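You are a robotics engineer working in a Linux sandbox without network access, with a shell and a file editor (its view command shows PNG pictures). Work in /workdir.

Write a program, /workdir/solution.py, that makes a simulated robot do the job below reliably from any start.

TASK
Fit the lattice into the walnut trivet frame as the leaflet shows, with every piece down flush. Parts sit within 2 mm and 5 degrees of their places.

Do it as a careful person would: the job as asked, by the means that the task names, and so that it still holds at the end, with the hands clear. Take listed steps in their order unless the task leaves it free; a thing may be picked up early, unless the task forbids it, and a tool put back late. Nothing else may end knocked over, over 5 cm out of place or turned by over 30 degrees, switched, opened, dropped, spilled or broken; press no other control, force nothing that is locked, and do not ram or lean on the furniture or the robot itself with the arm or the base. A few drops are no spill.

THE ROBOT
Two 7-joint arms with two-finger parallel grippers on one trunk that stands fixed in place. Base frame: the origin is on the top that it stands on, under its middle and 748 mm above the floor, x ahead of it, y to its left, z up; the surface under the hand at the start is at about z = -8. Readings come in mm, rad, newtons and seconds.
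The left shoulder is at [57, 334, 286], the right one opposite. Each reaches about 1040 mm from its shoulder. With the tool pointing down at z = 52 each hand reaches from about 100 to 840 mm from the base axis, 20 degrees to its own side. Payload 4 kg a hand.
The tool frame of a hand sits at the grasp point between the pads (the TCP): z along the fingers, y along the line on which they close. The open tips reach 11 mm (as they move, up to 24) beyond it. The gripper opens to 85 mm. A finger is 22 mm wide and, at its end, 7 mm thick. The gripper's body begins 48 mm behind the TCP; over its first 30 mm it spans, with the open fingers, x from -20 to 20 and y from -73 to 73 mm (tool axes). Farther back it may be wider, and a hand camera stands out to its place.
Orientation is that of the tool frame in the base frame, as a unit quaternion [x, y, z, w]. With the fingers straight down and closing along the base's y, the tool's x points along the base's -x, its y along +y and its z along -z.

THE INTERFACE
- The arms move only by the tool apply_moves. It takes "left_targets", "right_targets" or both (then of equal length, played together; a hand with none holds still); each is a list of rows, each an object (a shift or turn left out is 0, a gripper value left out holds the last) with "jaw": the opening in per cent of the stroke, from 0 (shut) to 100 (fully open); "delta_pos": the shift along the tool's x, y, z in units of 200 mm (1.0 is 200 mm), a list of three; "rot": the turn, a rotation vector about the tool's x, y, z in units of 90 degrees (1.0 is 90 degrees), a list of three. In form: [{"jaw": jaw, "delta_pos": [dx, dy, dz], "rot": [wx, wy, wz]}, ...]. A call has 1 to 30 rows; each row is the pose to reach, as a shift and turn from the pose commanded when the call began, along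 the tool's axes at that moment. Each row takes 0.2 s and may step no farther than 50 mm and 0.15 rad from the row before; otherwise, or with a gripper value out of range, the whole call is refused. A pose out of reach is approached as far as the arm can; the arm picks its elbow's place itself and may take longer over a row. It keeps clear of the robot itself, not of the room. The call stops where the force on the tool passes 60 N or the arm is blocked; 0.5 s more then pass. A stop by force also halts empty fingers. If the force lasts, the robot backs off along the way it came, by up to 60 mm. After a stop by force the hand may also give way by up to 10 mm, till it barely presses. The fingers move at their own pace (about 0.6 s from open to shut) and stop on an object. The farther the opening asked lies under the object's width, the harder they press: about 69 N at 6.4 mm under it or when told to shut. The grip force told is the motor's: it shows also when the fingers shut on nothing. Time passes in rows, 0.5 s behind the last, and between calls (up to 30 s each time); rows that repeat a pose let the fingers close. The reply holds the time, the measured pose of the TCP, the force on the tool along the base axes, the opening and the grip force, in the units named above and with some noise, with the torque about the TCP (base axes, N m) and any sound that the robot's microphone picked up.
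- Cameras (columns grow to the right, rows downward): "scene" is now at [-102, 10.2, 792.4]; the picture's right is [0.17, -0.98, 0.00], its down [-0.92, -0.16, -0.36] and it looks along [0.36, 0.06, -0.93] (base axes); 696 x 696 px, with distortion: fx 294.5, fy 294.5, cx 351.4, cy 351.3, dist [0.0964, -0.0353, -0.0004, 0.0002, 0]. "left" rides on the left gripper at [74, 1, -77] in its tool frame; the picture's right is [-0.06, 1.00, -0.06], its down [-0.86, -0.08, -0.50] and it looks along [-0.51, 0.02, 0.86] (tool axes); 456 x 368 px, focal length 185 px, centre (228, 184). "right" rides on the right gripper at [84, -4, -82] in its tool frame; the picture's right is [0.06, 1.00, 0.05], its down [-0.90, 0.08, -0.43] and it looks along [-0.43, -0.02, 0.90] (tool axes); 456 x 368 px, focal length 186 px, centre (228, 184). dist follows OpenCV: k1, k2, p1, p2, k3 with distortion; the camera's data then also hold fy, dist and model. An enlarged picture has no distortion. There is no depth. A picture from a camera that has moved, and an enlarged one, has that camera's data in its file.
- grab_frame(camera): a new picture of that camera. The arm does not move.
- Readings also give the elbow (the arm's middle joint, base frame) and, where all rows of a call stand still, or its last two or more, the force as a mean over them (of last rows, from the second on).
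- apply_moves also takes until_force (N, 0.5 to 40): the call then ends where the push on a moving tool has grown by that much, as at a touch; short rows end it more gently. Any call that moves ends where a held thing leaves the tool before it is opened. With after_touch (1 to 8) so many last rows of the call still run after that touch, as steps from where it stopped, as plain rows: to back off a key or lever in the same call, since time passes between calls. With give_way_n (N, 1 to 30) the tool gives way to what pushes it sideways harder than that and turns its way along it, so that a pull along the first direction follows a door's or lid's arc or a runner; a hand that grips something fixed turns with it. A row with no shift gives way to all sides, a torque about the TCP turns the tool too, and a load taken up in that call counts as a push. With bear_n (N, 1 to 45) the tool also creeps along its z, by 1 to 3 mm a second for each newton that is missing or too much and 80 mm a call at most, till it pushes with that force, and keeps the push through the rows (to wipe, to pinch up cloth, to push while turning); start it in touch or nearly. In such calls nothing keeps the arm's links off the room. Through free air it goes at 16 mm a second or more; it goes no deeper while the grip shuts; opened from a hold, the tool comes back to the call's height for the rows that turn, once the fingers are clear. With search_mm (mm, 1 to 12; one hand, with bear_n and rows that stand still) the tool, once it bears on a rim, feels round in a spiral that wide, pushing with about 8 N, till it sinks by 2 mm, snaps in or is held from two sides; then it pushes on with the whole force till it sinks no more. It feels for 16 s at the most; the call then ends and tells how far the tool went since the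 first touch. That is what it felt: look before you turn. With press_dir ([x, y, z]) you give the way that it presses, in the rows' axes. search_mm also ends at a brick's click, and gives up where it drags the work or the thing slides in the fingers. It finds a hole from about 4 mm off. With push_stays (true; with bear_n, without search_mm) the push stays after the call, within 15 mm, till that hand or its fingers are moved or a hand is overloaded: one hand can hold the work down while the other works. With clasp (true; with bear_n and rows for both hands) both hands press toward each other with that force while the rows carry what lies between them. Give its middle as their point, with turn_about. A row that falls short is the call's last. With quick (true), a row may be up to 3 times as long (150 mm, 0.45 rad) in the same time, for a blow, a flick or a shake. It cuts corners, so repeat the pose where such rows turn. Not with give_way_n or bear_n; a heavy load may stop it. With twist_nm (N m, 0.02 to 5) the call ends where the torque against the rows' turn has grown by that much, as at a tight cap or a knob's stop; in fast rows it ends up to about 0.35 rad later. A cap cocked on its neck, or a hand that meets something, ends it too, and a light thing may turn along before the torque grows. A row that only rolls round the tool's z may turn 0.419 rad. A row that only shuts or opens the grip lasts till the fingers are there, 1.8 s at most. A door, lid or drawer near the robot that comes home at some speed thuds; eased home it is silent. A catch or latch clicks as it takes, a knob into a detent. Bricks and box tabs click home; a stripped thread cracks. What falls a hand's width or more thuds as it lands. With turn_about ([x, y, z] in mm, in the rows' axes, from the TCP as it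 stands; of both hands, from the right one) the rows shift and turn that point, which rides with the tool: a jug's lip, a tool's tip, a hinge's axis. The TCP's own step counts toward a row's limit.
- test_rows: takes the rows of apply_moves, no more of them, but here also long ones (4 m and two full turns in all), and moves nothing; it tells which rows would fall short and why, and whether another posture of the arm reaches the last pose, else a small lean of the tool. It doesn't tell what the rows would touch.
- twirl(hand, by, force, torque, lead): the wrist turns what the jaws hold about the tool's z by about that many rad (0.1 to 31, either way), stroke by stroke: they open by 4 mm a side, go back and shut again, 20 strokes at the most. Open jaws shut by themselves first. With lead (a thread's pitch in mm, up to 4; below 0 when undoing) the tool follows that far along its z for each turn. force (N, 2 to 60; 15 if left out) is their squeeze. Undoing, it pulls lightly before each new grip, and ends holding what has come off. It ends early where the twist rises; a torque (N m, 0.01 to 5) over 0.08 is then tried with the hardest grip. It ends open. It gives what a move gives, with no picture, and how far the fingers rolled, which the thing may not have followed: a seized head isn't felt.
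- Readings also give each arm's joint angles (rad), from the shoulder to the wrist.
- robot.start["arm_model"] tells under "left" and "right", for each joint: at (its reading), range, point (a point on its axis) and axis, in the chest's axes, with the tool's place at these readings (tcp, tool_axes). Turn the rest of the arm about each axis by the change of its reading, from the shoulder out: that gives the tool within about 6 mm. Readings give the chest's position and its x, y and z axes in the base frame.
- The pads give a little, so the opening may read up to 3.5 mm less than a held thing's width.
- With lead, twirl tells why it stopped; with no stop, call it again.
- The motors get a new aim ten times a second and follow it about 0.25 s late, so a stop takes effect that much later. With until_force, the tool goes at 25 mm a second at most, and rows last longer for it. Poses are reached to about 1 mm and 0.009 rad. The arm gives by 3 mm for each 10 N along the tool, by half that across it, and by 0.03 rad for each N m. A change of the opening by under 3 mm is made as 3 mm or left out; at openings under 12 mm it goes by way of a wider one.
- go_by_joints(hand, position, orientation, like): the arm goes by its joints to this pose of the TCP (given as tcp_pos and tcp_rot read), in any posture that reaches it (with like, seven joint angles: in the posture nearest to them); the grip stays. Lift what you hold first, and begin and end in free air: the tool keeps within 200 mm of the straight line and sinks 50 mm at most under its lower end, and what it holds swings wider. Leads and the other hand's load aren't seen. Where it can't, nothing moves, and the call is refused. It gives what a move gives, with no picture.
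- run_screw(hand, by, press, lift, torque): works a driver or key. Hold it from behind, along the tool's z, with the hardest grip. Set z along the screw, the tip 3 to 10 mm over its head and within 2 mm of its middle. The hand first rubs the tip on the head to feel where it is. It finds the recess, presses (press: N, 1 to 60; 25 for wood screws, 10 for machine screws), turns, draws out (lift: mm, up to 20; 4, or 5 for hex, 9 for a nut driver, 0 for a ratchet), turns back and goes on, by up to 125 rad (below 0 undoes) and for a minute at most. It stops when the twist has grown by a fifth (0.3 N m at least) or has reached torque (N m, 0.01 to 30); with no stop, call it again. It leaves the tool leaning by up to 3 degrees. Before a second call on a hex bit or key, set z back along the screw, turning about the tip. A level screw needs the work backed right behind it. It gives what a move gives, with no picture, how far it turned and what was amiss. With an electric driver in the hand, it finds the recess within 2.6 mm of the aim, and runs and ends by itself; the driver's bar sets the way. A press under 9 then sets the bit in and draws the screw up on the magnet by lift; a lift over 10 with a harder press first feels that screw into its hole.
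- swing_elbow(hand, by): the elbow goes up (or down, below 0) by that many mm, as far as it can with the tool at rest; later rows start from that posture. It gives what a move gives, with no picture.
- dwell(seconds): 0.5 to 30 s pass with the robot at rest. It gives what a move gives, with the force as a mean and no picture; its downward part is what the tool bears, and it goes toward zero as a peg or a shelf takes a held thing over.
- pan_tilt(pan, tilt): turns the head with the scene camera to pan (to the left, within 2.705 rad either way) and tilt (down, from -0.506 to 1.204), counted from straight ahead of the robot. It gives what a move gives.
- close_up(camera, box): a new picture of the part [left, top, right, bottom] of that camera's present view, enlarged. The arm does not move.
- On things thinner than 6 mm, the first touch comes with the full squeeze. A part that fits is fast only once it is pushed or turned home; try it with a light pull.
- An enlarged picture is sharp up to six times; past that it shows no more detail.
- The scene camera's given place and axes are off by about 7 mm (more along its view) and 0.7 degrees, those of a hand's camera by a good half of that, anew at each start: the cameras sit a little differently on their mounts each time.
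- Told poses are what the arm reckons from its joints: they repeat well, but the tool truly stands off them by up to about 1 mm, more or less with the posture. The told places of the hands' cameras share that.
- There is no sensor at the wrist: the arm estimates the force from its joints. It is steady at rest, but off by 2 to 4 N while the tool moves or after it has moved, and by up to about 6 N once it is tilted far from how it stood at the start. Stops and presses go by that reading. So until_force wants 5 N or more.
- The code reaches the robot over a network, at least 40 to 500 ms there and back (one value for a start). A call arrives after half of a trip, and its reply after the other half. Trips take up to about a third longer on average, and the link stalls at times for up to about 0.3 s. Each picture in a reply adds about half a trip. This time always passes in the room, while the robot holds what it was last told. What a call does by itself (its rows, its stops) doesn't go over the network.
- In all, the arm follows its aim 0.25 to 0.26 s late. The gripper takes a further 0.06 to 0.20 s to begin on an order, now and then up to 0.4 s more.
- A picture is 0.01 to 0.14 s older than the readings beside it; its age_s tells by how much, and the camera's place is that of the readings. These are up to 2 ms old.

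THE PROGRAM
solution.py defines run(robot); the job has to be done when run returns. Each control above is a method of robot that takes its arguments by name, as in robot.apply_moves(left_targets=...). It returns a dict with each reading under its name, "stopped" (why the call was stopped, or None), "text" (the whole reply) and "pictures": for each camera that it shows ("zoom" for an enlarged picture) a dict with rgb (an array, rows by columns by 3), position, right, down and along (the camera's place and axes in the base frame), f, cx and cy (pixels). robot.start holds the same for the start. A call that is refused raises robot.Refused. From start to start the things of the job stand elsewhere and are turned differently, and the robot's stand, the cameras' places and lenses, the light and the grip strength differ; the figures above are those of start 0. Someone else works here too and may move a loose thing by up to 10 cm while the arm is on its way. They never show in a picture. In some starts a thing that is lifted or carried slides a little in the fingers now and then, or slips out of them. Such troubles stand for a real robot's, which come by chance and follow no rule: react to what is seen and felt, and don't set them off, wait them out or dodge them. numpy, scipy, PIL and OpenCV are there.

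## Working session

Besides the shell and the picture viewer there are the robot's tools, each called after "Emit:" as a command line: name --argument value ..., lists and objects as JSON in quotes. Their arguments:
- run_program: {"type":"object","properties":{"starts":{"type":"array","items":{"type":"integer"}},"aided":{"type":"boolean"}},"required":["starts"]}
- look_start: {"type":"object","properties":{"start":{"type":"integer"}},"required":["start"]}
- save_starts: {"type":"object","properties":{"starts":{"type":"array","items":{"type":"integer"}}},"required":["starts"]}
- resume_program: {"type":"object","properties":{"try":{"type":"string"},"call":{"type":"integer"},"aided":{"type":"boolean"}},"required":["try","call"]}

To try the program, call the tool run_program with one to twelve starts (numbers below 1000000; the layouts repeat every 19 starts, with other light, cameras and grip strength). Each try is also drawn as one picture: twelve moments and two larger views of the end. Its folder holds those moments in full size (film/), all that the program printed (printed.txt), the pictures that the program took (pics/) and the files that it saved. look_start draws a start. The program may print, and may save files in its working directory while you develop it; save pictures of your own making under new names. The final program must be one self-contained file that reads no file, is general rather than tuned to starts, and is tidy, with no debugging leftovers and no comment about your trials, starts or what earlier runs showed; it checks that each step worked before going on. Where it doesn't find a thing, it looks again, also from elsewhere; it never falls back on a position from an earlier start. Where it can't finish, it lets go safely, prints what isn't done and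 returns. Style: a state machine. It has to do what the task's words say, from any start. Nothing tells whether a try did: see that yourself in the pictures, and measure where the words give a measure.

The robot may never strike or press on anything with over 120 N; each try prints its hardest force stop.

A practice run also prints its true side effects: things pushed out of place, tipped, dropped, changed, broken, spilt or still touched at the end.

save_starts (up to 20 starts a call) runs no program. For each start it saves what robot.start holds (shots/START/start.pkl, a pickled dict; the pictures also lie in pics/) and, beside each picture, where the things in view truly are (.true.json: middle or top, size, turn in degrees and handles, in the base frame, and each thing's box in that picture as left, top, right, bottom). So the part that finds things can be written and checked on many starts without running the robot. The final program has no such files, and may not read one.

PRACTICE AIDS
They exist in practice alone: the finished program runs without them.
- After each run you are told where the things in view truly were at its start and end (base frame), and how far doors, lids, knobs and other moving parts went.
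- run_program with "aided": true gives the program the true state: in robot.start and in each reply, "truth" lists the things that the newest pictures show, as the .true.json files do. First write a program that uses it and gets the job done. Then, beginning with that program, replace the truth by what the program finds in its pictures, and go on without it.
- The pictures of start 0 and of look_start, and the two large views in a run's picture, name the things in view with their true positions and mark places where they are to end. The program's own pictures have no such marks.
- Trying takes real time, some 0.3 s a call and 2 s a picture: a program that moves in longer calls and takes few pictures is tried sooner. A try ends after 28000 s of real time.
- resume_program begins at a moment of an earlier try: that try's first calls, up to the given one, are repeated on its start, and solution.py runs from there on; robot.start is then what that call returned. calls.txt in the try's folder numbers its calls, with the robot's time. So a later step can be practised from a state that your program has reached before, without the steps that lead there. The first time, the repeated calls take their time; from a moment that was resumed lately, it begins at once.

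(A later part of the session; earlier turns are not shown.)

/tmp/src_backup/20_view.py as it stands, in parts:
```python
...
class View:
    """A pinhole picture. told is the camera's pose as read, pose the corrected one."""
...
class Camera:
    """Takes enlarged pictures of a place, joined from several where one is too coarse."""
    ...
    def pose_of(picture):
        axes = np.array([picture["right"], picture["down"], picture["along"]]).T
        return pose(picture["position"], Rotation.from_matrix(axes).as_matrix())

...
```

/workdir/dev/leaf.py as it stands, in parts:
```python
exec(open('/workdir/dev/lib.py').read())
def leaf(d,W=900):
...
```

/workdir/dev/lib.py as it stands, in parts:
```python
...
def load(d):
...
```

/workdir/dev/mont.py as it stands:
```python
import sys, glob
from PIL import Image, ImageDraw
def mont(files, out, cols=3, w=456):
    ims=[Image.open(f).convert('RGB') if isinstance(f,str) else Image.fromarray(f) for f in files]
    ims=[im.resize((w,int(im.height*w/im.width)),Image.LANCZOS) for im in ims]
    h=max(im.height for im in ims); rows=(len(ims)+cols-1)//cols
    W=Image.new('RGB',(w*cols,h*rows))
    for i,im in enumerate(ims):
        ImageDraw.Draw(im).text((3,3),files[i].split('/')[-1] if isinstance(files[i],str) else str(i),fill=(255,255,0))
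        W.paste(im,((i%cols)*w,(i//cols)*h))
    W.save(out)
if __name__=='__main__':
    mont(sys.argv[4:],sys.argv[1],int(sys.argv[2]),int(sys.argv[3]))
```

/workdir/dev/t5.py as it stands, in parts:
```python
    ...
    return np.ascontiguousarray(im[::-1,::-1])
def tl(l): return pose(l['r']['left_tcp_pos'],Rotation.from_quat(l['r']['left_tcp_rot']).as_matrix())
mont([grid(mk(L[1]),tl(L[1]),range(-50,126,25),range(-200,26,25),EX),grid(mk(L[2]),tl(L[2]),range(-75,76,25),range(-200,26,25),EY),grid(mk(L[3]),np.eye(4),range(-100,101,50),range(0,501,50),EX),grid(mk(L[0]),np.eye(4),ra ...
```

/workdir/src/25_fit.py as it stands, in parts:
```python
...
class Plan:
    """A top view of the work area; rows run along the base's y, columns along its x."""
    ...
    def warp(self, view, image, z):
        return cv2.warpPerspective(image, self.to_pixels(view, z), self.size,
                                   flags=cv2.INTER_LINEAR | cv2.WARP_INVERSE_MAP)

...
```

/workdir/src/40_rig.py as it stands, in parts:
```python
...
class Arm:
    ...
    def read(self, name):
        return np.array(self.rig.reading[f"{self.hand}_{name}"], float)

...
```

Emit:
run_program --starts '[9,10,11,12,13,14,15,16,17,18]'

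```text
start 9: the program ran to its end; ended at 3440 s after 2160 calls; force stops 75, the hardest at 82 N; side effects: none; picture: runs/021_start9/film.png
truly, at the start (base frame, mm): long lattice strip middle [350.0, 458.0, 7.0], turned -1.0 degrees; long lattice strip middle [636.0, 496.0, 0.0], turned -48.0 degrees; long lattice strip middle [670.0, 286.0, 17.0], turned 60.0 degrees; long lattice strip middle [716.0, 259.0, 17.0], turned 60.0 degrees; cherry corner brace middle [82.0, 150.0, 7.0], turned -139.0 degrees; cherry corner brace middle [268.0, 276.0, 7.0], turned 61.0 degrees; cherry corner brace middle [167.0, 113.0, 7.0], turned 33.0 degrees; cherry corner brace middle [147.0, -152.0, 17.0], turned -141.0 degrees; red notched brace middle [312.0, -100.0, 7.0], turned 105.0 degrees; red notched brace middle [105.0, -188.0, 17.0], turned 115.0 degrees; walnut trivet frame middle [385.0, 137.0, 23.0], turned -139.0 degrees; trivet leaflet middle [528.0, -163.0, 123.0], turned -141.0 degrees; brace holder middle [152.0, -71.0, 5.0], turned -140.0 degrees
truly, at the end (base frame, mm): long lattice strip middle [350.0, 458.0, 7.0], turned -1.0 degrees; long lattice strip middle [636.0, 496.0, 0.0], turned -48.0 degrees; long lattice strip middle [670.0, 286.0, 17.0], turned 60.0 degrees; long lattice strip middle [716.0, 259.0, 17.0], turned 60.0 degrees; cherry corner brace middle [82.0, 150.0, 7.0], turned -139.0 degrees; cherry corner brace middle [268.0, 276.0, 7.0], turned 61.0 degrees; cherry corner brace middle [167.0, 113.0, 7.0], turned 33.0 degrees; cherry corner brace middle [147.0, -152.0, 17.0], turned -141.0 degrees; red notched brace middle [312.0, -100.0, 7.0], turned 105.0 degrees; red notched brace middle [105.0,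 -188.0, 17.0], turned 115.0 degrees; trivet leaflet middle [537.0, -193.0, 123.0], turned -139.0 degrees; brace holder middle [152.0, -71.0, 5.0], turned -140.0 degrees; walnut trivet frame middle [385.0, 137.0, 23.0], turned -139.0 degrees
CALIBRATE: the right arm has no clear way
CALIBRATE: the right arm has no clear way
CALIBRATE: the right arm has no clear way
CALIBRATE: the right arm has no clear way
CALIBRATE: the right arm has no clear way
CALIBRATE: the right arm has no clear way
CALIBRATE: the right arm has no clear way
CALIBRATE: the right arm has no clear way
CALIBRATE: the right arm has no clear way
CALIBRATE: the right arm has no clear way
CALIBRATE: the right arm has no clear way
CALIBRATE: the right arm has no clear way
CALIBRATE: the right arm has no clear way
CALIBRATE: the right arm has no clear way
CALIBRATE: the right arm has no clear way
CALIBRATE: the right arm has no clear way
CALIBRATE: the right arm has no clear way
CALIBRATE: the right arm has no clear way
CALIBRATE: the right arm has no clear way
CALIBRATE: the right arm has no clear way
CALIBRATE: the right arm has no clear way
CALIBRATE: the right arm has no clear way
CALIBRATE: the right arm has no clear way
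CALIBRATE: the right arm has no clear way
CALIBRATE: the right arm has no clear way
CALIBRATE: the right arm has no clear way
CALIBRATE: the right arm has no clear way
CALIBRATE: the right arm has no clear way
CALIBRATE: the right arm has no clear way
CALIBRATE: the right arm has no clear way
FINISH: the right arm has no clear way
FINISH: the right arm has no clear way
FINISH: the right arm has no clear way
FINISH: the right arm has no clear way
FINISH: the right arm has no clear way
FINISH: the right arm has no clear way
FINISH: the right arm has no clear way
Not done: far lower strip, near lower strip, left upper strip, right upper strip, lower red brace, upper red brace, far left corner brace, far right corner brace, near left corner brace, near right corner brace.

start 10: the program ran to its end; ended at 3175 s after 2356 calls; force stops 4, the hardest at 60 N; side effects: pressed on wallx- with the arm or base; picture: runs/021_start10/film.png
truly, at the start (base frame, mm): long lattice strip middle [766.0, 181.0, 0.0], turned -5.0 degrees; long lattice strip middle [690.0, -123.0, 0.0], turned -8.0 degrees; long lattice strip middle [791.0, 28.0, 9.0], turned 2.0 degrees; long lattice strip middle [793.0, -22.0, 9.0], turned 2.0 degrees; cherry corner brace middle [280.0, -112.0, 0.0], turned -105.0 degrees; cherry corner brace middle [349.0, -73.0, 0.0], turned 94.0 degrees; cherry corner brace middle [454.0, 191.0, 0.0], turned -155.0 degrees; cherry corner brace middle [124.0, -9.0, 0.0], turned -47.0 degrees; red notched brace middle [196.0, -198.0, 0.0], turned -65.0 degrees; red notched brace middle [223.0, -15.0, 9.0], turned 3.0 degrees; trivet leaflet middle [464.0, -294.0, 123.0], turned -174.0 degrees; walnut trivet frame middle [515.0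, 30.0, 15.0], turned -174.0 degrees; brace holder middle [272.0, 42.0, -1.0], turned -177.0 degrees; strip holder middle [790.0, 53.0, -1.0], turned -178.0 degrees
truly, at the end (base frame, mm): long lattice strip middle [766.0, 181.0, 0.0], turned -5.0 degrees; long lattice strip middle [690.0, -123.0, 0.0], turned -8.0 degrees; long lattice strip middle [791.0, 28.0, 9.0], turned 2.0 degrees; long lattice strip middle [793.0, -22.0, 9.0], turned 2.0 degrees; cherry corner brace middle [280.0, -112.0, 0.0], turned -105.0 degrees; cherry corner brace middle [349.0, -73.0, 0.0], turned 94.0 degrees; cherry corner brace middle [454.0, 191.0, 0.0], turned -155.0 degrees; cherry corner brace middle [124.0, -9.0, 0.0], turned -47.0 degrees; red notched brace middle [196.0, -198.0, 0.0], turned -65.0 degrees; red notched brace middle [223.0, -15.0, 9.0], turned 3.0 degrees; trivet leaflet middle [464.0, -294.0, 123.0], turned -174.0 degrees; walnut trivet frame middle [515.0, 30.0, 15.0], turned -174.0 degrees
CALIBRATE: the right arm has no clear way
CALIBRATE: the right arm has no clear way
CALIBRATE: the right arm has no clear way
CALIBRATE: the right arm has no clear way
CALIBRATE: the right arm has no clear way
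CALIBRATE: the right arm has no clear way
CALIBRATE: the right arm has no clear way
CALIBRATE: the right arm has no clear way
CALIBRATE: the right arm has no clear way
CALIBRATE: the right arm has no clear way
CALIBRATE: the right arm has no clear way
CALIBRATE: the right arm has no clear way
CALIBRATE: the right arm has no clear way
CALIBRATE: the right arm has no clear way
CALIBRATE: the right arm has no clear way
CALIBRATE: the right arm has no clear way
CALIBRATE: the right arm has no clear way
CALIBRATE: the right arm has no clear way
CALIBRATE: the right arm has no clear way
CALIBRATE: the right arm has no clear way
CALIBRATE: the right arm has no clear way
CALIBRATE: the right arm has no clear way
CALIBRATE: the right arm has no clear way
CALIBRATE: the right arm has no clear way
CALIBRATE: the right arm has no clear way
CALIBRATE: the right arm has no clear way
CALIBRATE: the right arm has no clear way
CALIBRATE: the right arm has no clear way
CALIBRATE: the right arm has no clear way
CALIBRATE: the right arm has no clear way
FINISH: the right arm has no clear way
FINISH: the right arm has no clear way
FINISH: the right arm has no clear way
FINISH: the right arm has no clear way
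FINISH: the right arm has no clear way
FINISH: the right arm has no clear way
FINISH: the right arm has no clear way
Not done: far lower strip, near lower strip, left upper strip, right upper strip, lower red brace, upper red brace, far left corner brace, far right corner brace, near left corner brace, near right corner brace.

start 11: the program ran to its end; ended at 667 s after 787 calls; force stops 0; side effects: none; picture: runs/021_start11/film.png
truly, at the start (base frame, mm): long lattice strip middle [243.0, 368.0, 14.0], turned -34.0 degrees; long lattice strip middle [364.0, 322.0, 17.0], turned 97.0 degrees; long lattice strip middle [417.0, 328.0, 17.0], turned 97.0 degrees; long lattice strip middle [470.0, 334.0, 17.0], turned 97.0 degrees; cherry corner brace middle [286.0, -433.0, 8.0], turned 107.0 degrees; cherry corner brace middle [296.0, -298.0, 17.0], turned 24.0 degrees; cherry corner brace middle [320.0, -145.0, 1.0], turned -172.0 degrees; cherry corner brace middle [574.0, -294.0, 8.0], turned -119.0 degrees; red notched brace middle [561.0, -216.0, 8.0], turned 28.0 degrees; red notched brace middle [425.0, -320.0, 17.0], turned -75.0 degrees; brace holder middle [354.0, -282.0, 6.0], turned -75.0 degrees; strip holder middle [391.0, 325.0, 6.0], turned -83.0 degrees; trivet leaflet middle [651.0, 47.0, 122.0], turned -81.0 degrees; walnut trivet frame middle [347.0, 7.0, 23.0], turned -84.0 degrees
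truly, at the end (base frame, mm): 
The far lower strip is in.
The near lower strip is in.
The left upper strip is in.
The right upper strip is in.
The lower red brace is in.
The upper red brace is in.
The far left corner brace is in.
The far right corner brace is in.
The near left corner brace is in.
The near right corner brace is in.
Done: every piece is in and down flush.

start 12: the program ran to its end; ended at 915 s after 637 calls; force stops 0; side effects: none; picture: runs/021_start12/film.png
truly, at the start (base frame, mm): long lattice strip middle [125.0, 252.0, 1.0], turned -4.0 degrees; long lattice strip middle [330.0, 318.0, 10.0], turned 97.0 degrees; long lattice strip middle [379.0, 324.0, 10.0], turned 97.0 degrees; long lattice strip middle [428.0, 330.0, 10.0], turned 97.0 degrees; cherry corner brace middle [84.0, 15.0, 1.0], turned 90.0 degrees; cherry corner brace middle [451.0, -160.0, 1.0], turned -49.0 degrees; cherry corner brace middle [175.0, -179.0, 1.0], turned -164.0 degrees; cherry corner brace middle [201.0, -276.0, 1.0], turned -88.0 degrees; red notched brace middle [300.0, -105.0, 1.0], turned -170.0 degrees; red notched brace middle [389.0, -285.0, 10.0], turned 95.0 degrees; walnut trivet frame middle [308.0, 53.0, 16.0], turned -89.0 degrees; strip holder middle [355.0, 321.0, 0.0], turned -83.0 degrees; trivet leaflet middle [615.0, 5.0, 123.0], turned -93.0 degrees; brace holder middle [330.0, -239.0, 0.0], turned -85.0 degrees
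truly, at the end (base frame, mm): long lattice strip middle [278.0, 53.0, 18.0], turned 91.0 degrees; long lattice strip middle [339.0, 54.0, 18.0], turned 91.0 degrees; long lattice strip middle [308.0, 84.0, 18.0], turned -179.0 degrees; long lattice strip middle [309.0, 23.0, 18.0], turned -179.0 degrees; cherry corner brace middle [249.0, -8.0, 18.0], turned 136.0 degrees; cherry corner brace middle [368.0, 116.0, 18.0], turned -44.0 degrees; cherry corner brace middle [370.0, -6.0, 18.0], turned -134.0 degrees; cherry corner brace middle [246.0, 112.0, 18.0], turned -134.0 degrees; red notched brace middle [309.0, 54.0, 18.0], turned 136.0 degrees; red notched brace middle [309.0, 54.0, 18.0], turned 46.0 degrees
The far lower strip is in.
The near lower strip is in.
The left upper strip is in.
The right upper strip is in.
The lower red brace is in.
The upper red brace is in.
The far left corner brace is in.
The far right corner brace is in.
The near left corner brace is in.
The near right corner brace is in.
Done: every piece is in and down flush.

start 13: the program ran to its end; ended at 2745 s after 2208 calls; force stops 3, the hardest at 60 N; side effects: pressed on wallx- with the arm or base; picture: runs/021_start13/film.png
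truly, at the start (base frame, mm): long lattice strip middle [758.0, 154.0, 1.0], turned -106.0 degrees; long lattice strip middle [686.0, -41.0, 2.0], turned 96.0 degrees; long lattice strip middle [845.0, -38.0, 10.0], turned 19.0 degrees; long lattice strip middle [861.0, -83.0, 10.0], turned 19.0 degrees; cherry corner brace middle [364.0, 188.0, 1.0], turned 107.0 degrees; cherry corner brace middle [286.0, 203.0, 1.0], turned 33.0 degrees; cherry corner brace middle [201.0, -231.0, 1.0], turned -54.0 degrees; cherry corner brace middle [385.0, -116.0, 1.0], turned -63.0 degrees; red notched brace middle [79.0, -32.0, 1.0], turned -93.0 degrees; red notched brace middle [191.0, -48.0, 10.0], turned 10.0 degrees; trivet leaflet middle [572.0, -275.0, 134.0], turned -179.0 degrees; walnut trivet frame middle [522.0, 7.0, 15.0], turned -176.0 degrees; brace holder middle [232.0, 13.0, 0.0], turned -170.0 degrees
truly, at the end (base frame, mm): long lattice strip middle [758.0, 154.0, 1.0], turned -106.0 degrees; long lattice strip middle [686.0, -41.0, 2.0], turned 96.0 degrees; long lattice strip middle [845.0, -38.0, 10.0], turned 19.0 degrees; long lattice strip middle [861.0, -83.0, 10.0], turned 19.0 degrees; cherry corner brace middle [364.0, 188.0, 1.0], turned 107.0 degrees; cherry corner brace middle [286.0, 203.0, 1.0], turned 33.0 degrees; cherry corner brace middle [201.0, -231.0, 1.0], turned -54.0 degrees; cherry corner brace middle [385.0, -116.0, 1.0], turned -63.0 degrees; red notched brace middle [79.0, -32.0, 1.0], turned -93.0 degrees; red notched brace middle [191.0, -48.0, 10.0], turned 10.0 degrees; trivet leaflet middle [572.0, -275.0, 134.0], turned -179.0 degrees; walnut trivet frame middle [522.0, 7.0, 15.0], turned -176.0 degrees
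CALIBRATE: the right arm has no clear way
CALIBRATE: the right arm has no clear way
CALIBRATE: the right arm has no clear way
CALIBRATE: the right arm has no clear way
CALIBRATE: the right arm has no clear way
CALIBRATE: the right arm has no clear way
CALIBRATE: the right arm has no clear way
CALIBRATE: the right arm has no clear way
CALIBRATE: the right arm has no clear way
CALIBRATE: the right arm has no clear way
CALIBRATE: the right arm has no clear way
CALIBRATE: the right arm has no clear way
CALIBRATE: the right arm has no clear way
CALIBRATE: the right arm has no clear way
CALIBRATE: the right arm has no clear way
CALIBRATE: the right arm has no clear way
CALIBRATE: the right arm has no clear way
CALIBRATE: the right arm has no clear way
CALIBRATE: the right arm has no clear way
CALIBRATE: the right arm has no clear way
CALIBRATE: the right arm has no clear way
CALIBRATE: the right arm has no clear way
CALIBRATE: the right arm has no clear way
CALIBRATE: the right arm has no clear way
CALIBRATE: the right arm has no clear way
CALIBRATE: the right arm has no clear way
CALIBRATE: the right arm has no clear way
CALIBRATE: the right arm has no clear way
CALIBRATE: the right arm has no clear way
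CALIBRATE: the right arm has no clear way
FINISH: the right arm has no clear way
FINISH: the right arm has no clear way
FINISH: the right arm has no clear way
FINISH: the right arm has no clear way
FINISH: the right arm has no clear way
FINISH: the right arm has no clear way
FINISH: the right arm has no clear way
Not done: far lower strip, near lower strip, left upper strip, right upper strip, lower red brace, upper red brace, far left corner brace, far right corner brace, near left corner brace, near right corner brace.

start 14: the program ran to its end; ended at 722 s after 668 calls; force stops 0; side effects: none; picture: runs/021_start14/film.png
truly, at the start (base frame, mm): long lattice strip middle [217.0, 458.0, 16.0], turned 6.0 degrees; long lattice strip middle [227.0, 342.0, 17.0], turned 151.0 degrees; long lattice strip middle [374.0, 426.0, 17.0], turned 87.0 degrees; long lattice strip middle [429.0, 423.0, 17.0], turned 87.0 degrees; cherry corner brace middle [227.0, 117.0, 31.0], turned 74.0 degrees; cherry corner brace middle [442.0, -91.0, 8.0], turned 108.0 degrees; cherry corner brace middle [176.0, 43.0, 8.0], turned -103.0 degrees; cherry corner brace middle [126.0, -167.0, 1.0], turned -37.0 degrees; red notched brace middle [297.0, -292.0, 14.0], turned -95.0 degrees; red notched brace middle [375.0, -204.0, 17.0], turned 93.0 degrees; walnut trivet frame middle [354.0, 136.0, 23.0], turned -95.0 degrees; brace holder middle [312.0, -152.0, 6.0], turned -87.0 degrees; trivet leaflet middle [645.0, 123.0, 134.0], turned -92.0 degrees; strip holder middle [347.0, 428.0, 6.0], turned -93.0 degrees
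truly, at the end (base frame, mm): 
The far lower strip is in.
The near lower strip is in.
The left upper strip is in.
The right upper strip is in.
The lower red brace is in.
The upper red brace is in.
The far left corner brace is in.
The far right corner brace is in.
The near left corner brace is in.
The near right corner brace is in.
Done: every piece is in and down flush.

start 15: the program ran to its end; ended at 871 s after 771 calls; force stops 0; side effects: none; picture: runs/021_start15/film.png
truly, at the start (base frame, mm): long lattice strip middle [260.0, -285.0, 14.0], turned 95.0 degrees; long lattice strip middle [311.0, -280.0, 14.0], turned 95.0 degrees; long lattice strip middle [362.0, -276.0, 14.0], turned 95.0 degrees; long lattice strip middle [414.0, -271.0, 14.0], turned 95.0 degrees; cherry corner brace middle [121.0, -199.0, 4.0], turned -25.0 degrees; cherry corner brace middle [263.0, -391.0, 14.0], turned 161.0 degrees; cherry corner brace middle [201.0, -112.0, -2.0], turned 66.0 degrees; cherry corner brace middle [569.0, -291.0, 4.0], turned 77.0 degrees; red notched brace middle [400.0, 384.0, 14.0], turned -16.0 degrees; red notched brace middle [421.0, 239.0, 14.0], turned 108.0 degrees; strip holder middle [337.0, -278.0, 3.0], turned -85.0 degrees; walnut trivet frame middle [359.0, -5.0, 19.0], turned -90.0 degrees; trivet leaflet middle [631.0, 11.0, 132.0], turned -88.0 degrees; brace holder middle [350.0, 272.0, 3.0], turned -72.0 degrees
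truly, at the end (base frame, mm): long lattice strip middle [328.0, -5.0, 22.0], turned 90.0 degrees; long lattice strip middle [392.0, -5.0, 22.0], turned 90.0 degrees; long lattice strip middle [360.0, -36.0, 22.0], turned 180.0 degrees; long lattice strip middle [360.0, 27.0, 22.0], turned -180.0 degrees; cherry corner brace middle [424.0, 60.0, 22.0], turned -45.0 degrees; cherry corner brace middle [296.0, 59.0, 22.0], turned -135.0 degrees; cherry corner brace middle [296.0, -68.0, 22.0], turned -45.0 degrees; cherry corner brace middle [424.0, -68.0, 22.0], turned -135.0 degrees; red notched brace middle [360.0, -4.0, 22.0], turned -45.0 degrees; red notched brace middle [359.0, -4.0, 22.0], turned 45.0 degrees
The far lower strip is in.
The near lower strip is in.
PICK: the part slipped out of the fingers
The left upper strip is in.
The right upper strip is in.
The lower red brace is in.
The upper red brace is in.
The far left corner brace is in.
The far right corner brace is in.
The near left corner brace is in.
The near right corner brace is in.
Done: every piece is in and down flush.

start 16: the program ran to its end; ended at 742 s after 685 calls; force stops 0; side effects: none; picture: runs/021_start16/film.png
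truly, at the start (base frame, mm): long lattice strip middle [112.0, 250.0, 15.0], turned -168.0 degrees; long lattice strip middle [555.0, 352.0, 9.0], turned -87.0 degrees; long lattice strip middle [275.0, 322.0, 18.0], turned 110.0 degrees; long lattice strip middle [324.0, 340.0, 18.0], turned 110.0 degrees; cherry corner brace middle [489.0, -133.0, 9.0], turned 157.0 degrees; cherry corner brace middle [300.0, -342.0, 9.0], turned -83.0 degrees; cherry corner brace middle [257.0, -108.0, 21.0], turned 79.0 degrees; cherry corner brace middle [449.0, -327.0, 18.0], turned 95.0 degrees; red notched brace middle [399.0, -437.0, 9.0], turned 35.0 degrees; red notched brace middle [346.0, -264.0, 18.0], turned 6.0 degrees; trivet leaflet middle [648.0, 5.0, 136.0], turned -83.0 degrees; walnut trivet frame middle [375.0, 20.0, 24.0], turned -84.0 degrees; brace holder middle [386.0, -264.0, 7.0], turned -85.0 degrees; strip holder middle [251.0, 313.0, 7.0], turned -70.0 degrees
truly, at the end (base frame, mm): 
The far lower strip is in.
The near lower strip is in.
The left upper strip is in.
The right upper strip is in.
The lower red brace is in.
The upper red brace is in.
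The far left corner brace is in.
The far right corner brace is in.
The near left corner brace is in.
The near right corner brace is in.
Done: every piece is in and down flush.

start 17: the program ran to its end; ended at 2416 s after 1357 calls; force stops 3, the hardest at 60 N; side effects: pressed on wallx- with the arm or base; picture: runs/021_start17/film.png
truly, at the start (base frame, mm): long lattice strip middle [272.0, -200.0, 13.0], turned -29.0 degrees; long lattice strip middle [233.0, -106.0, 15.0], turned -178.0 degrees; long lattice strip middle [231.0, -57.0, 15.0], turned -178.0 degrees; long lattice strip middle [229.0, -8.0, 15.0], turned -178.0 degrees; cherry corner brace middle [629.0, 171.0, 0.0], turned 86.0 degrees; cherry corner brace middle [636.0, 30.0, 6.0], turned -93.0 degrees; cherry corner brace middle [630.0, -154.0, 6.0], turned -175.0 degrees; cherry corner brace middle [667.0, 213.0, 6.0], turned -109.0 degrees; red notched brace middle [748.0, 197.0, 6.0], turned 98.0 degrees; red notched brace middle [825.0, 105.0, 15.0], turned -170.0 degrees; walnut trivet frame middle [494.0, 66.0, 21.0], turned 4.0 degrees; trivet leaflet middle [463.0, 366.0, 127.0], turned 0.0 degrees; strip holder middle [232.0, -82.0, 5.0], turned 2.0 degrees; brace holder middle [784.0, 43.0, 5.0], turned 10.0 degrees
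truly, at the end (base frame, mm): long lattice strip middle [272.0, -200.0, 13.0], turned -29.0 degrees; long lattice strip middle [233.0, -106.0, 15.0], turned -178.0 degrees; long lattice strip middle [231.0, -57.0, 15.0], turned -178.0 degrees; long lattice strip middle [229.0, -8.0, 15.0], turned -178.0 degrees; cherry corner brace middle [629.0, 171.0, 0.0], turned 86.0 degrees; cherry corner brace middle [636.0, 30.0, 6.0], turned -93.0 degrees; cherry corner brace middle [630.0, -154.0, 6.0], turned -175.0 degrees; cherry corner brace middle [667.0, 213.0, 6.0], turned -109.0 degrees; red notched brace middle [748.0, 197.0, 6.0], turned 98.0 degrees; red notched brace middle [825.0, 105.0, 15.0], turned -170.0 degrees; trivet leaflet middle [463.0, 366.0, 127.0], turned 0.0 degrees
CALIBRATE: the left arm has no clear way
CALIBRATE: the left arm has no clear way
CALIBRATE: the left arm has no clear way
CALIBRATE: the left arm has no clear way
CALIBRATE: the left arm has no clear way
CALIBRATE: the left arm has no clear way
CALIBRATE: the left arm has no clear way
CALIBRATE: the left arm has no clear way
CALIBRATE: the left arm has no clear way
CALIBRATE: the left arm has no clear way
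CALIBRATE: the left arm has no clear way
CALIBRATE: the left arm has no clear way
CALIBRATE: the left arm has no clear way
CALIBRATE: the left arm has no clear way
CALIBRATE: the left arm has no clear way
CALIBRATE: the left arm has no clear way
CALIBRATE: the left arm has no clear way
CALIBRATE: the left arm has no clear way
CALIBRATE: the left arm has no clear way
CALIBRATE: the left arm has no clear way
CALIBRATE: the left arm has no clear way
CALIBRATE: the left arm has no clear way
CALIBRATE: the left arm has no clear way
CALIBRATE: the left arm has no clear way
CALIBRATE: the left arm has no clear way
CALIBRATE: the left arm has no clear way
CALIBRATE: the left arm has no clear way
CALIBRATE: the left arm has no clear way
CALIBRATE: the left arm has no clear way
CALIBRATE: the left arm has no clear way
FINISH: the left arm has no clear way
FINISH: the left arm has no clear way
FINISH: the left arm has no clear way
FINISH: the left arm has no clear way
FINISH: the left arm has no clear way
FINISH: the left arm has no clear way
FINISH: the left arm has no clear way
Not done: far lower strip, near lower strip, left upper strip, right upper strip, lower red brace, upper red brace, far left corner brace, far right corner brace, near left corner brace, near right corner brace.

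start 18: the program ran to its end; ended at 975 s after 815 calls; force stops 0; side effects: none; picture: runs/021_start18/film.png
truly, at the start (base frame, mm): long lattice strip middle [115.0, 109.0, 1.0], turned 24.0 degrees; long lattice strip middle [319.0, 335.0, 9.0], turned 84.0 degrees; long lattice strip middle [361.0, 260.0, 9.0], turned 85.0 degrees; long lattice strip middle [411.0, 256.0, 9.0], turned 85.0 degrees; cherry corner brace middle [123.0, -225.0, 1.0], turned 106.0 degrees; cherry corner brace middle [339.0, -435.0, 1.0], turned -26.0 degrees; cherry corner brace middle [232.0, -404.0, -6.0], turned -85.0 degrees; cherry corner brace middle [428.0, -200.0, -6.0], turned -50.0 degrees; red notched brace middle [355.0, -149.0, -6.0], turned -2.0 degrees; red notched brace middle [373.0, -322.0, 9.0], turned 91.0 degrees; walnut trivet frame middle [334.0, 5.0, 15.0], turned -89.0 degrees; trivet leaflet middle [601.0, -85.0, 121.0], turned -78.0 degrees; strip holder middle [337.0, 263.0, -1.0], turned -95.0 degrees; brace holder middle [318.0, -271.0, -1.0], turned -89.0 degrees
truly, at the end (base frame, mm): 
The far lower strip is in.
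The near lower strip is in.
The left upper strip is in.
The right upper strip is in.
The lower red brace is in.
The upper red brace is in.
The far left corner brace is in.
The far right corner brace is in.
The near left corner brace is in.
The near right corner brace is in.
Done: every piece is in and down flush.
```

View /workdir/runs/021_start9/film.png

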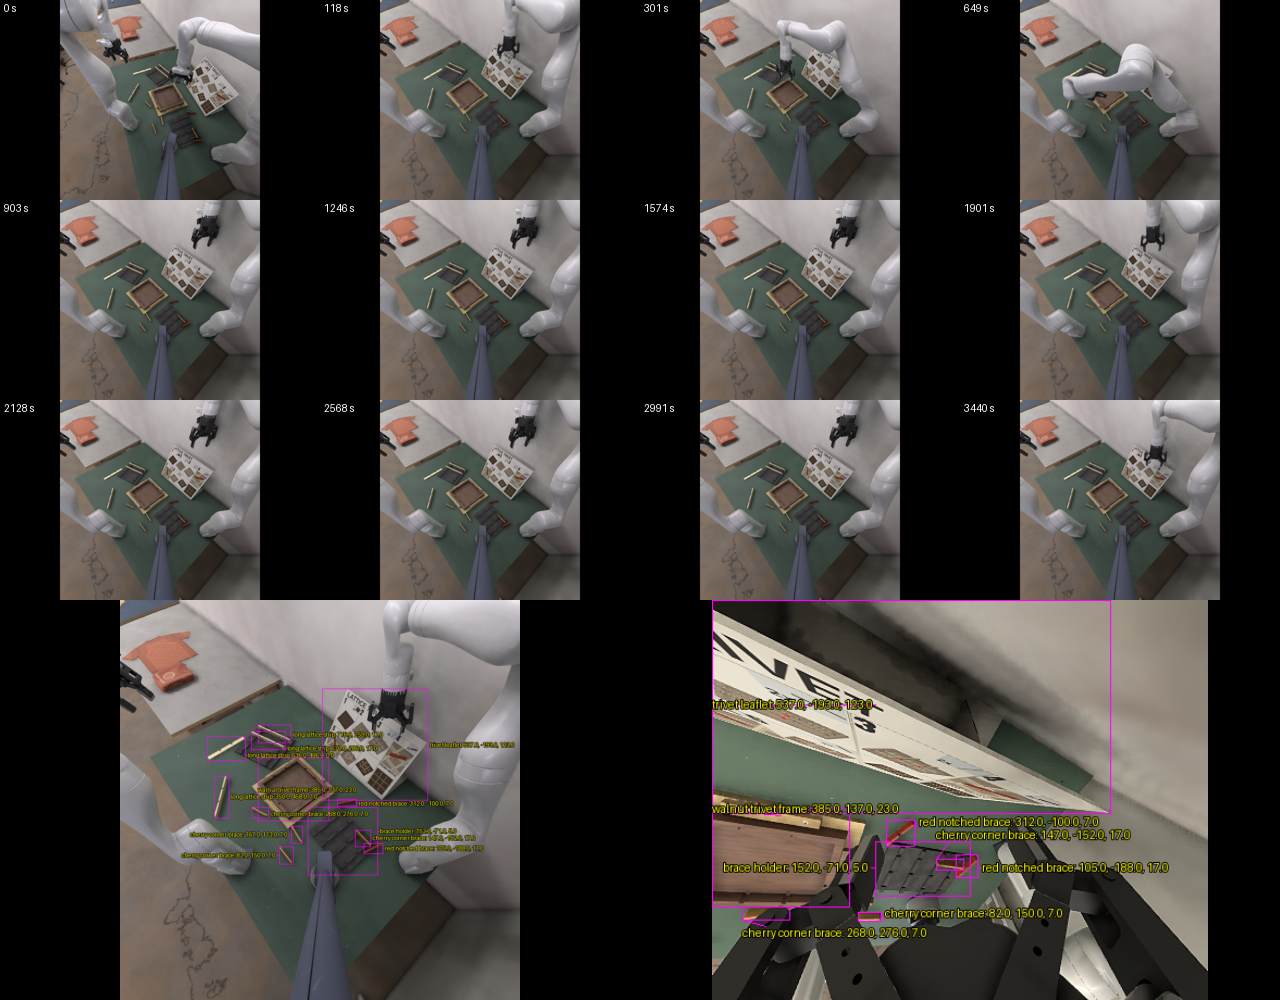

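View /workdir/runs/021_start10/film.png

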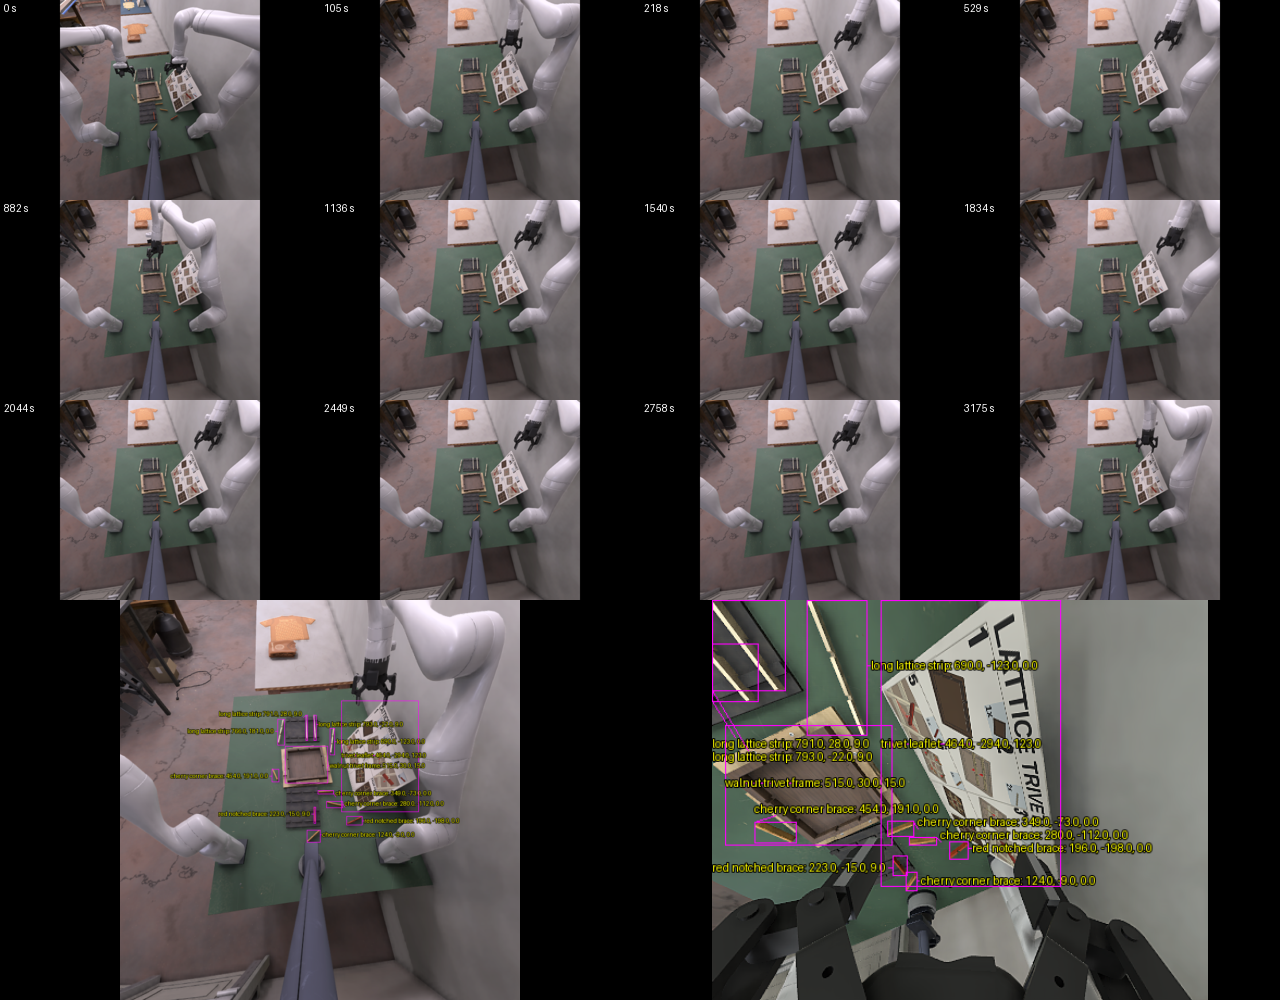

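View /workdir/runs/021_start17/film.png

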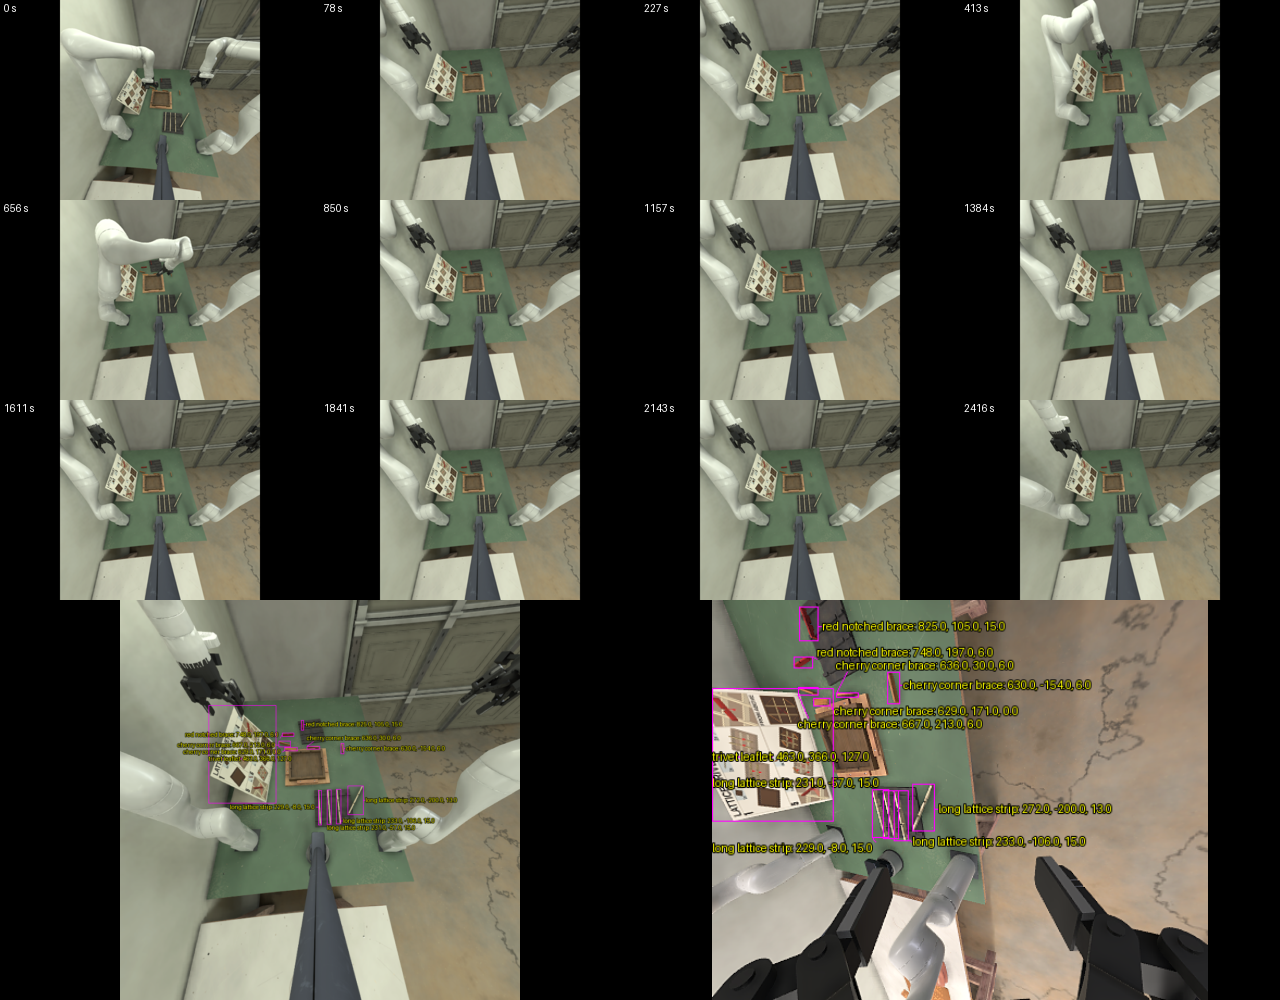

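Emit:
save_starts --starts '[9,10,11,12,13,14,15,16,17,18,28,29,32,36,47,48,51,55]'

```text
shots/9: start.pkl, pics/000_scene.true.json, pics/000_right.true.json, pics/000_left.true.json
shots/10: start.pkl, pics/000_scene.true.json, pics/000_right.true.json, pics/000_left.true.json
shots/11: start.pkl, pics/000_scene.true.json, pics/000_right.true.json, pics/000_left.true.json
shots/12: start.pkl, pics/000_scene.true.json, pics/000_right.true.json, pics/000_left.true.json
shots/13: start.pkl, pics/000_scene.true.json, pics/000_right.true.json, pics/000_left.true.json
shots/14: start.pkl, pics/000_scene.true.json, pics/000_right.true.json, pics/000_left.true.json
shots/15: start.pkl, pics/000_scene.true.json, pics/000_right.true.json, pics/000_left.true.json
shots/16: start.pkl, pics/000_scene.true.json, pics/000_right.true.json, pics/000_left.true.json
shots/17: start.pkl, pics/000_scene.true.json, pics/000_right.true.json, pics/000_left.true.json
shots/18: start.pkl, pics/000_scene.true.json, pics/000_right.true.json, pics/000_left.true.json
shots/28: start.pkl, pics/000_scene.true.json, pics/000_right.true.json, pics/000_left.true.json
shots/29: start.pkl, pics/000_scene.true.json, pics/000_right.true.json, pics/000_left.true.json
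shots/32: start.pkl, pics/000_scene.true.json, pics/000_right.true.json, pics/000_left.true.json
shots/36: start.pkl, pics/000_scene.true.json, pics/000_right.true.json, pics/000_left.true.json
shots/47: start.pkl, pics/000_scene.true.json, pics/000_right.true.json, pics/000_left.true.json
shots/48: start.pkl, pics/000_scene.true.json, pics/000_right.true.json, pics/000_left.true.json
shots/51: start.pkl, pics/000_scene.true.json, pics/000_right.true.json, pics/000_left.true.json
shots/55: start.pkl, pics/000_scene.true.json, pics/000_right.true.json, pics/000_left.true.json
```

```bash
cd /workdir && ls shots | tr '\n' ' '; cat >> dev/lib.py <<'E'
def start_view(S):
    p=S['pictures']['scene']; K=np.array([[p['f'],0,p['cx']-.5],[0,p['f'],p['cy']-.5],[0,0,1]])
    rgb=cv2.undistort(np.uint8(p['rgb']),K,np.array(p['dist'],float)); P=Camera.pose_of(p)
    return View('scene',P,P.copy(),p['f'],K[:2,2],rgb)
def truth_of(n):
    T=[]
    for f in glob.glob(f'/workdir/shots/{n}/pics/*.true.json'):
        J=json.load(open(f)); J=J if isinstance(J,list) else J.get('things',J)
        for t in J:
            if not any(u['name']==t['name'] and np.linalg.norm(np.subtract(u['centre'],t['centre']))<8 for u in T): T.append(t)
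    return T
E
cat > /tmp/t.py <<'E'
exec(open('/workdir/dev/lib.py').read())
Plan.LOW,Plan.HIGH=np.array([-600.,-1000]),np.array([1400.,1000])
P=Plan(5.); ims=[]
for n in range(19):
    S=pickle.load(open(f'shots/{n}/start.pkl','rb')); v=start_view(S)
    im=P.warp(v,v.rgb,-5); im=np.ascontiguousarray(im.transpose(1,0,2)[::-1,::-1])
    cv2.putText(im,str(n),(5,25),0,.8,(255,255,0),2); ims.append(im)
    print(n,np.round(S['head pan, tilt'],2),np.round(S['left_tcp_pos']),np.round(S['right_tcp_pos']),np.round(S['left_elbow']),np.round(S['right_elbow']),np.round(S['left_joint angles'][:4],1),np.round(S['right_joint angles'][:4],1))
ims.append(ims[0]*0)
cv2.imwrite('/tmp/m.jpg',np.vstack([np.hstack(ims[i:i+5]) for i in range(0,20,5)])[...,::-1])
print(truth_of(9)[0])
E
python3 /tmp/t.py
```

```text
0 1 10 11 11405 12 13 13306 14 15 15207 16 17 17108 18 19 1900 190000 2 22 25 28 29 3 32 36 38 380001 3801 4 44 47 48 5 51 55 570002 5702 6 7 7603 8 9 9504 0 [0.18 1.2 ] [410. 209. 350.] [ 416. -194.  346.] [191. 435. 672.] [ 177. -397.  685.] [-0.6  0.4 -1.4  1.5] [-0.4  0.3 -1.1  1.5]
1 [0.02 1.2 ] [540.  62. 323.] [ 380. -258.  350.] [295. 259. 628.] [ 179. -499.  653.] [ 0.3  0.6 -0.4  1. ] [ 2.1 -0.5  1.3  1.7]
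2 [0.24 1.13] [514. 534. 264.] [375.  30. 278.] [278. 341. 646.] [ 180. -204.  669.] [-0.   0.5  0.7  1.4] [ 0.8  0.4 -0.   1.4]
3 [0.1 1.2] [399. 228. 302.] [ 446. -111.  308.] [215. 481. 647.] [ 214. -315.  677.] [-0.7  0.6 -1.6  1.7] [ 0.1  0.4 -0.6  1.4]
4 [-0.07  1.2 ] [539.  70. 318.] [ 450. -461.  262.] [292. 264. 631.] [ 208. -291.  678.] [ 0.3  0.6 -0.4  1. ] [0.3 0.4 0.9 1.7]
5 [-0.02  1.14] [375.  27. 263.] [ 504. -523.  247.] [169. 238. 682.] [ 273. -332.  649.] [ 0.7  0.3 -0.   1.6] [0.  0.5 0.7 1.5]
6 [0.23 1.05] [456. 371. 358.] [376. -18. 353.] [164. 256. 687.] [ 157. -242.  686.] [0.7 0.3 1.1 1.5] [0.8 0.3 0.  1.3]
7 [0.48 1.14] [428. 635. 264.] [370.  68. 225.] [200. 440. 667.] [ 199. -169.  649.] [-0.6  0.4  0.1  1.4] [ 0.9  0.5 -0.   1.4]
8 [-0.13  0.95] [536.  85. 344.] [ 439. -322.  272.] [286. 275. 636.] [ 220. -548.  609.] [ 0.3  0.6 -0.4  1. ] [-0.9  0.7 -1.6  1.7]
9 [0.3  1.06] [416. 470. 325.] [374.  35. 271.] [157. 301. 694.] [ 182. -199.  667.] [0.4 0.2 0.9 1.6] [ 0.9  0.4 -0.   1.4]
10 [-0.08  1.01] [509. 191. 252.] [ 422. -182.  332.] [273. 381. 645.] [ 164. -353.  693.] [-0.2  0.6 -0.8  1.5] [-0.2  0.3 -0.7  1.5]
11 [0.01 0.99] [488. 237. 327.] [ 472. -270.  264.] [235. 422. 657.] [ 258. -497.  618.] [-0.4  0.5 -1.1  1.4] [-0.7  0.7 -1.4  1.6]
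12 [0.04 1.14] [504. 372. 297.] [376. -27. 321.] [224. 242. 664.] [ 163. -252.  686.] [0.5 0.4 1.  1.5] [ 0.7  0.3 -0.1  1.4]
13 [-0.22  0.99] [474. 266. 257.] [ 422. -182.  302.] [246. 472. 635.] [ 189. -381.  683.] [-0.6  0.6 -1.2  1.6] [-0.3  0.3 -1.   1.6]
14 [0.15 1.  ] [446. 606. 290.] [375.  35. 259.] [221. 397. 669.] [ 183. -195.  665.] [-0.4  0.4  0.4  1.4] [0.9 0.4 0.  1.4]
15 [-0.02  1.06] [370.  72. 340.] [ 422. -343.  309.] [197. 333. 684.] [ 185. -550.  622.] [ 0.   0.3 -0.9  1.5] [-1.   0.7 -1.7  1.7]
16 [0.01 1.12] [503. 206. 262.] [ 420. -188.  353.] [274. 411. 639.] [ 156. -354.  695.] [-0.3  0.6 -1.   1.5] [-0.2  0.2 -0.7  1.5]
17 [0.14 0.92] [429. 165. 248.] [ 485. -245.  293.] [209. 355. 679.] [ 244. -443.  647.] [-0.1  0.4 -0.7  1.7] [-0.5  0.6 -1.2  1.5]
18 [-0.06  1.18] [369.  74. 342.] [ 513. -440.  297.] [149. 294. 696.] [ 267. -248.  643.] [ 0.4  0.2 -0.3  1.5] [0.4 0.5 1.1 1.4]
{'name': 'long lattice strip', 'centre': [171.0, 382.0, 6.0], 'size': [190.0, 6.0, 19.0], 'yaw': 81.0, 'tilt': 0, 'foot_top_z': [-3.0, 16.0], 'box': [240, 378, 282, 401]}
```

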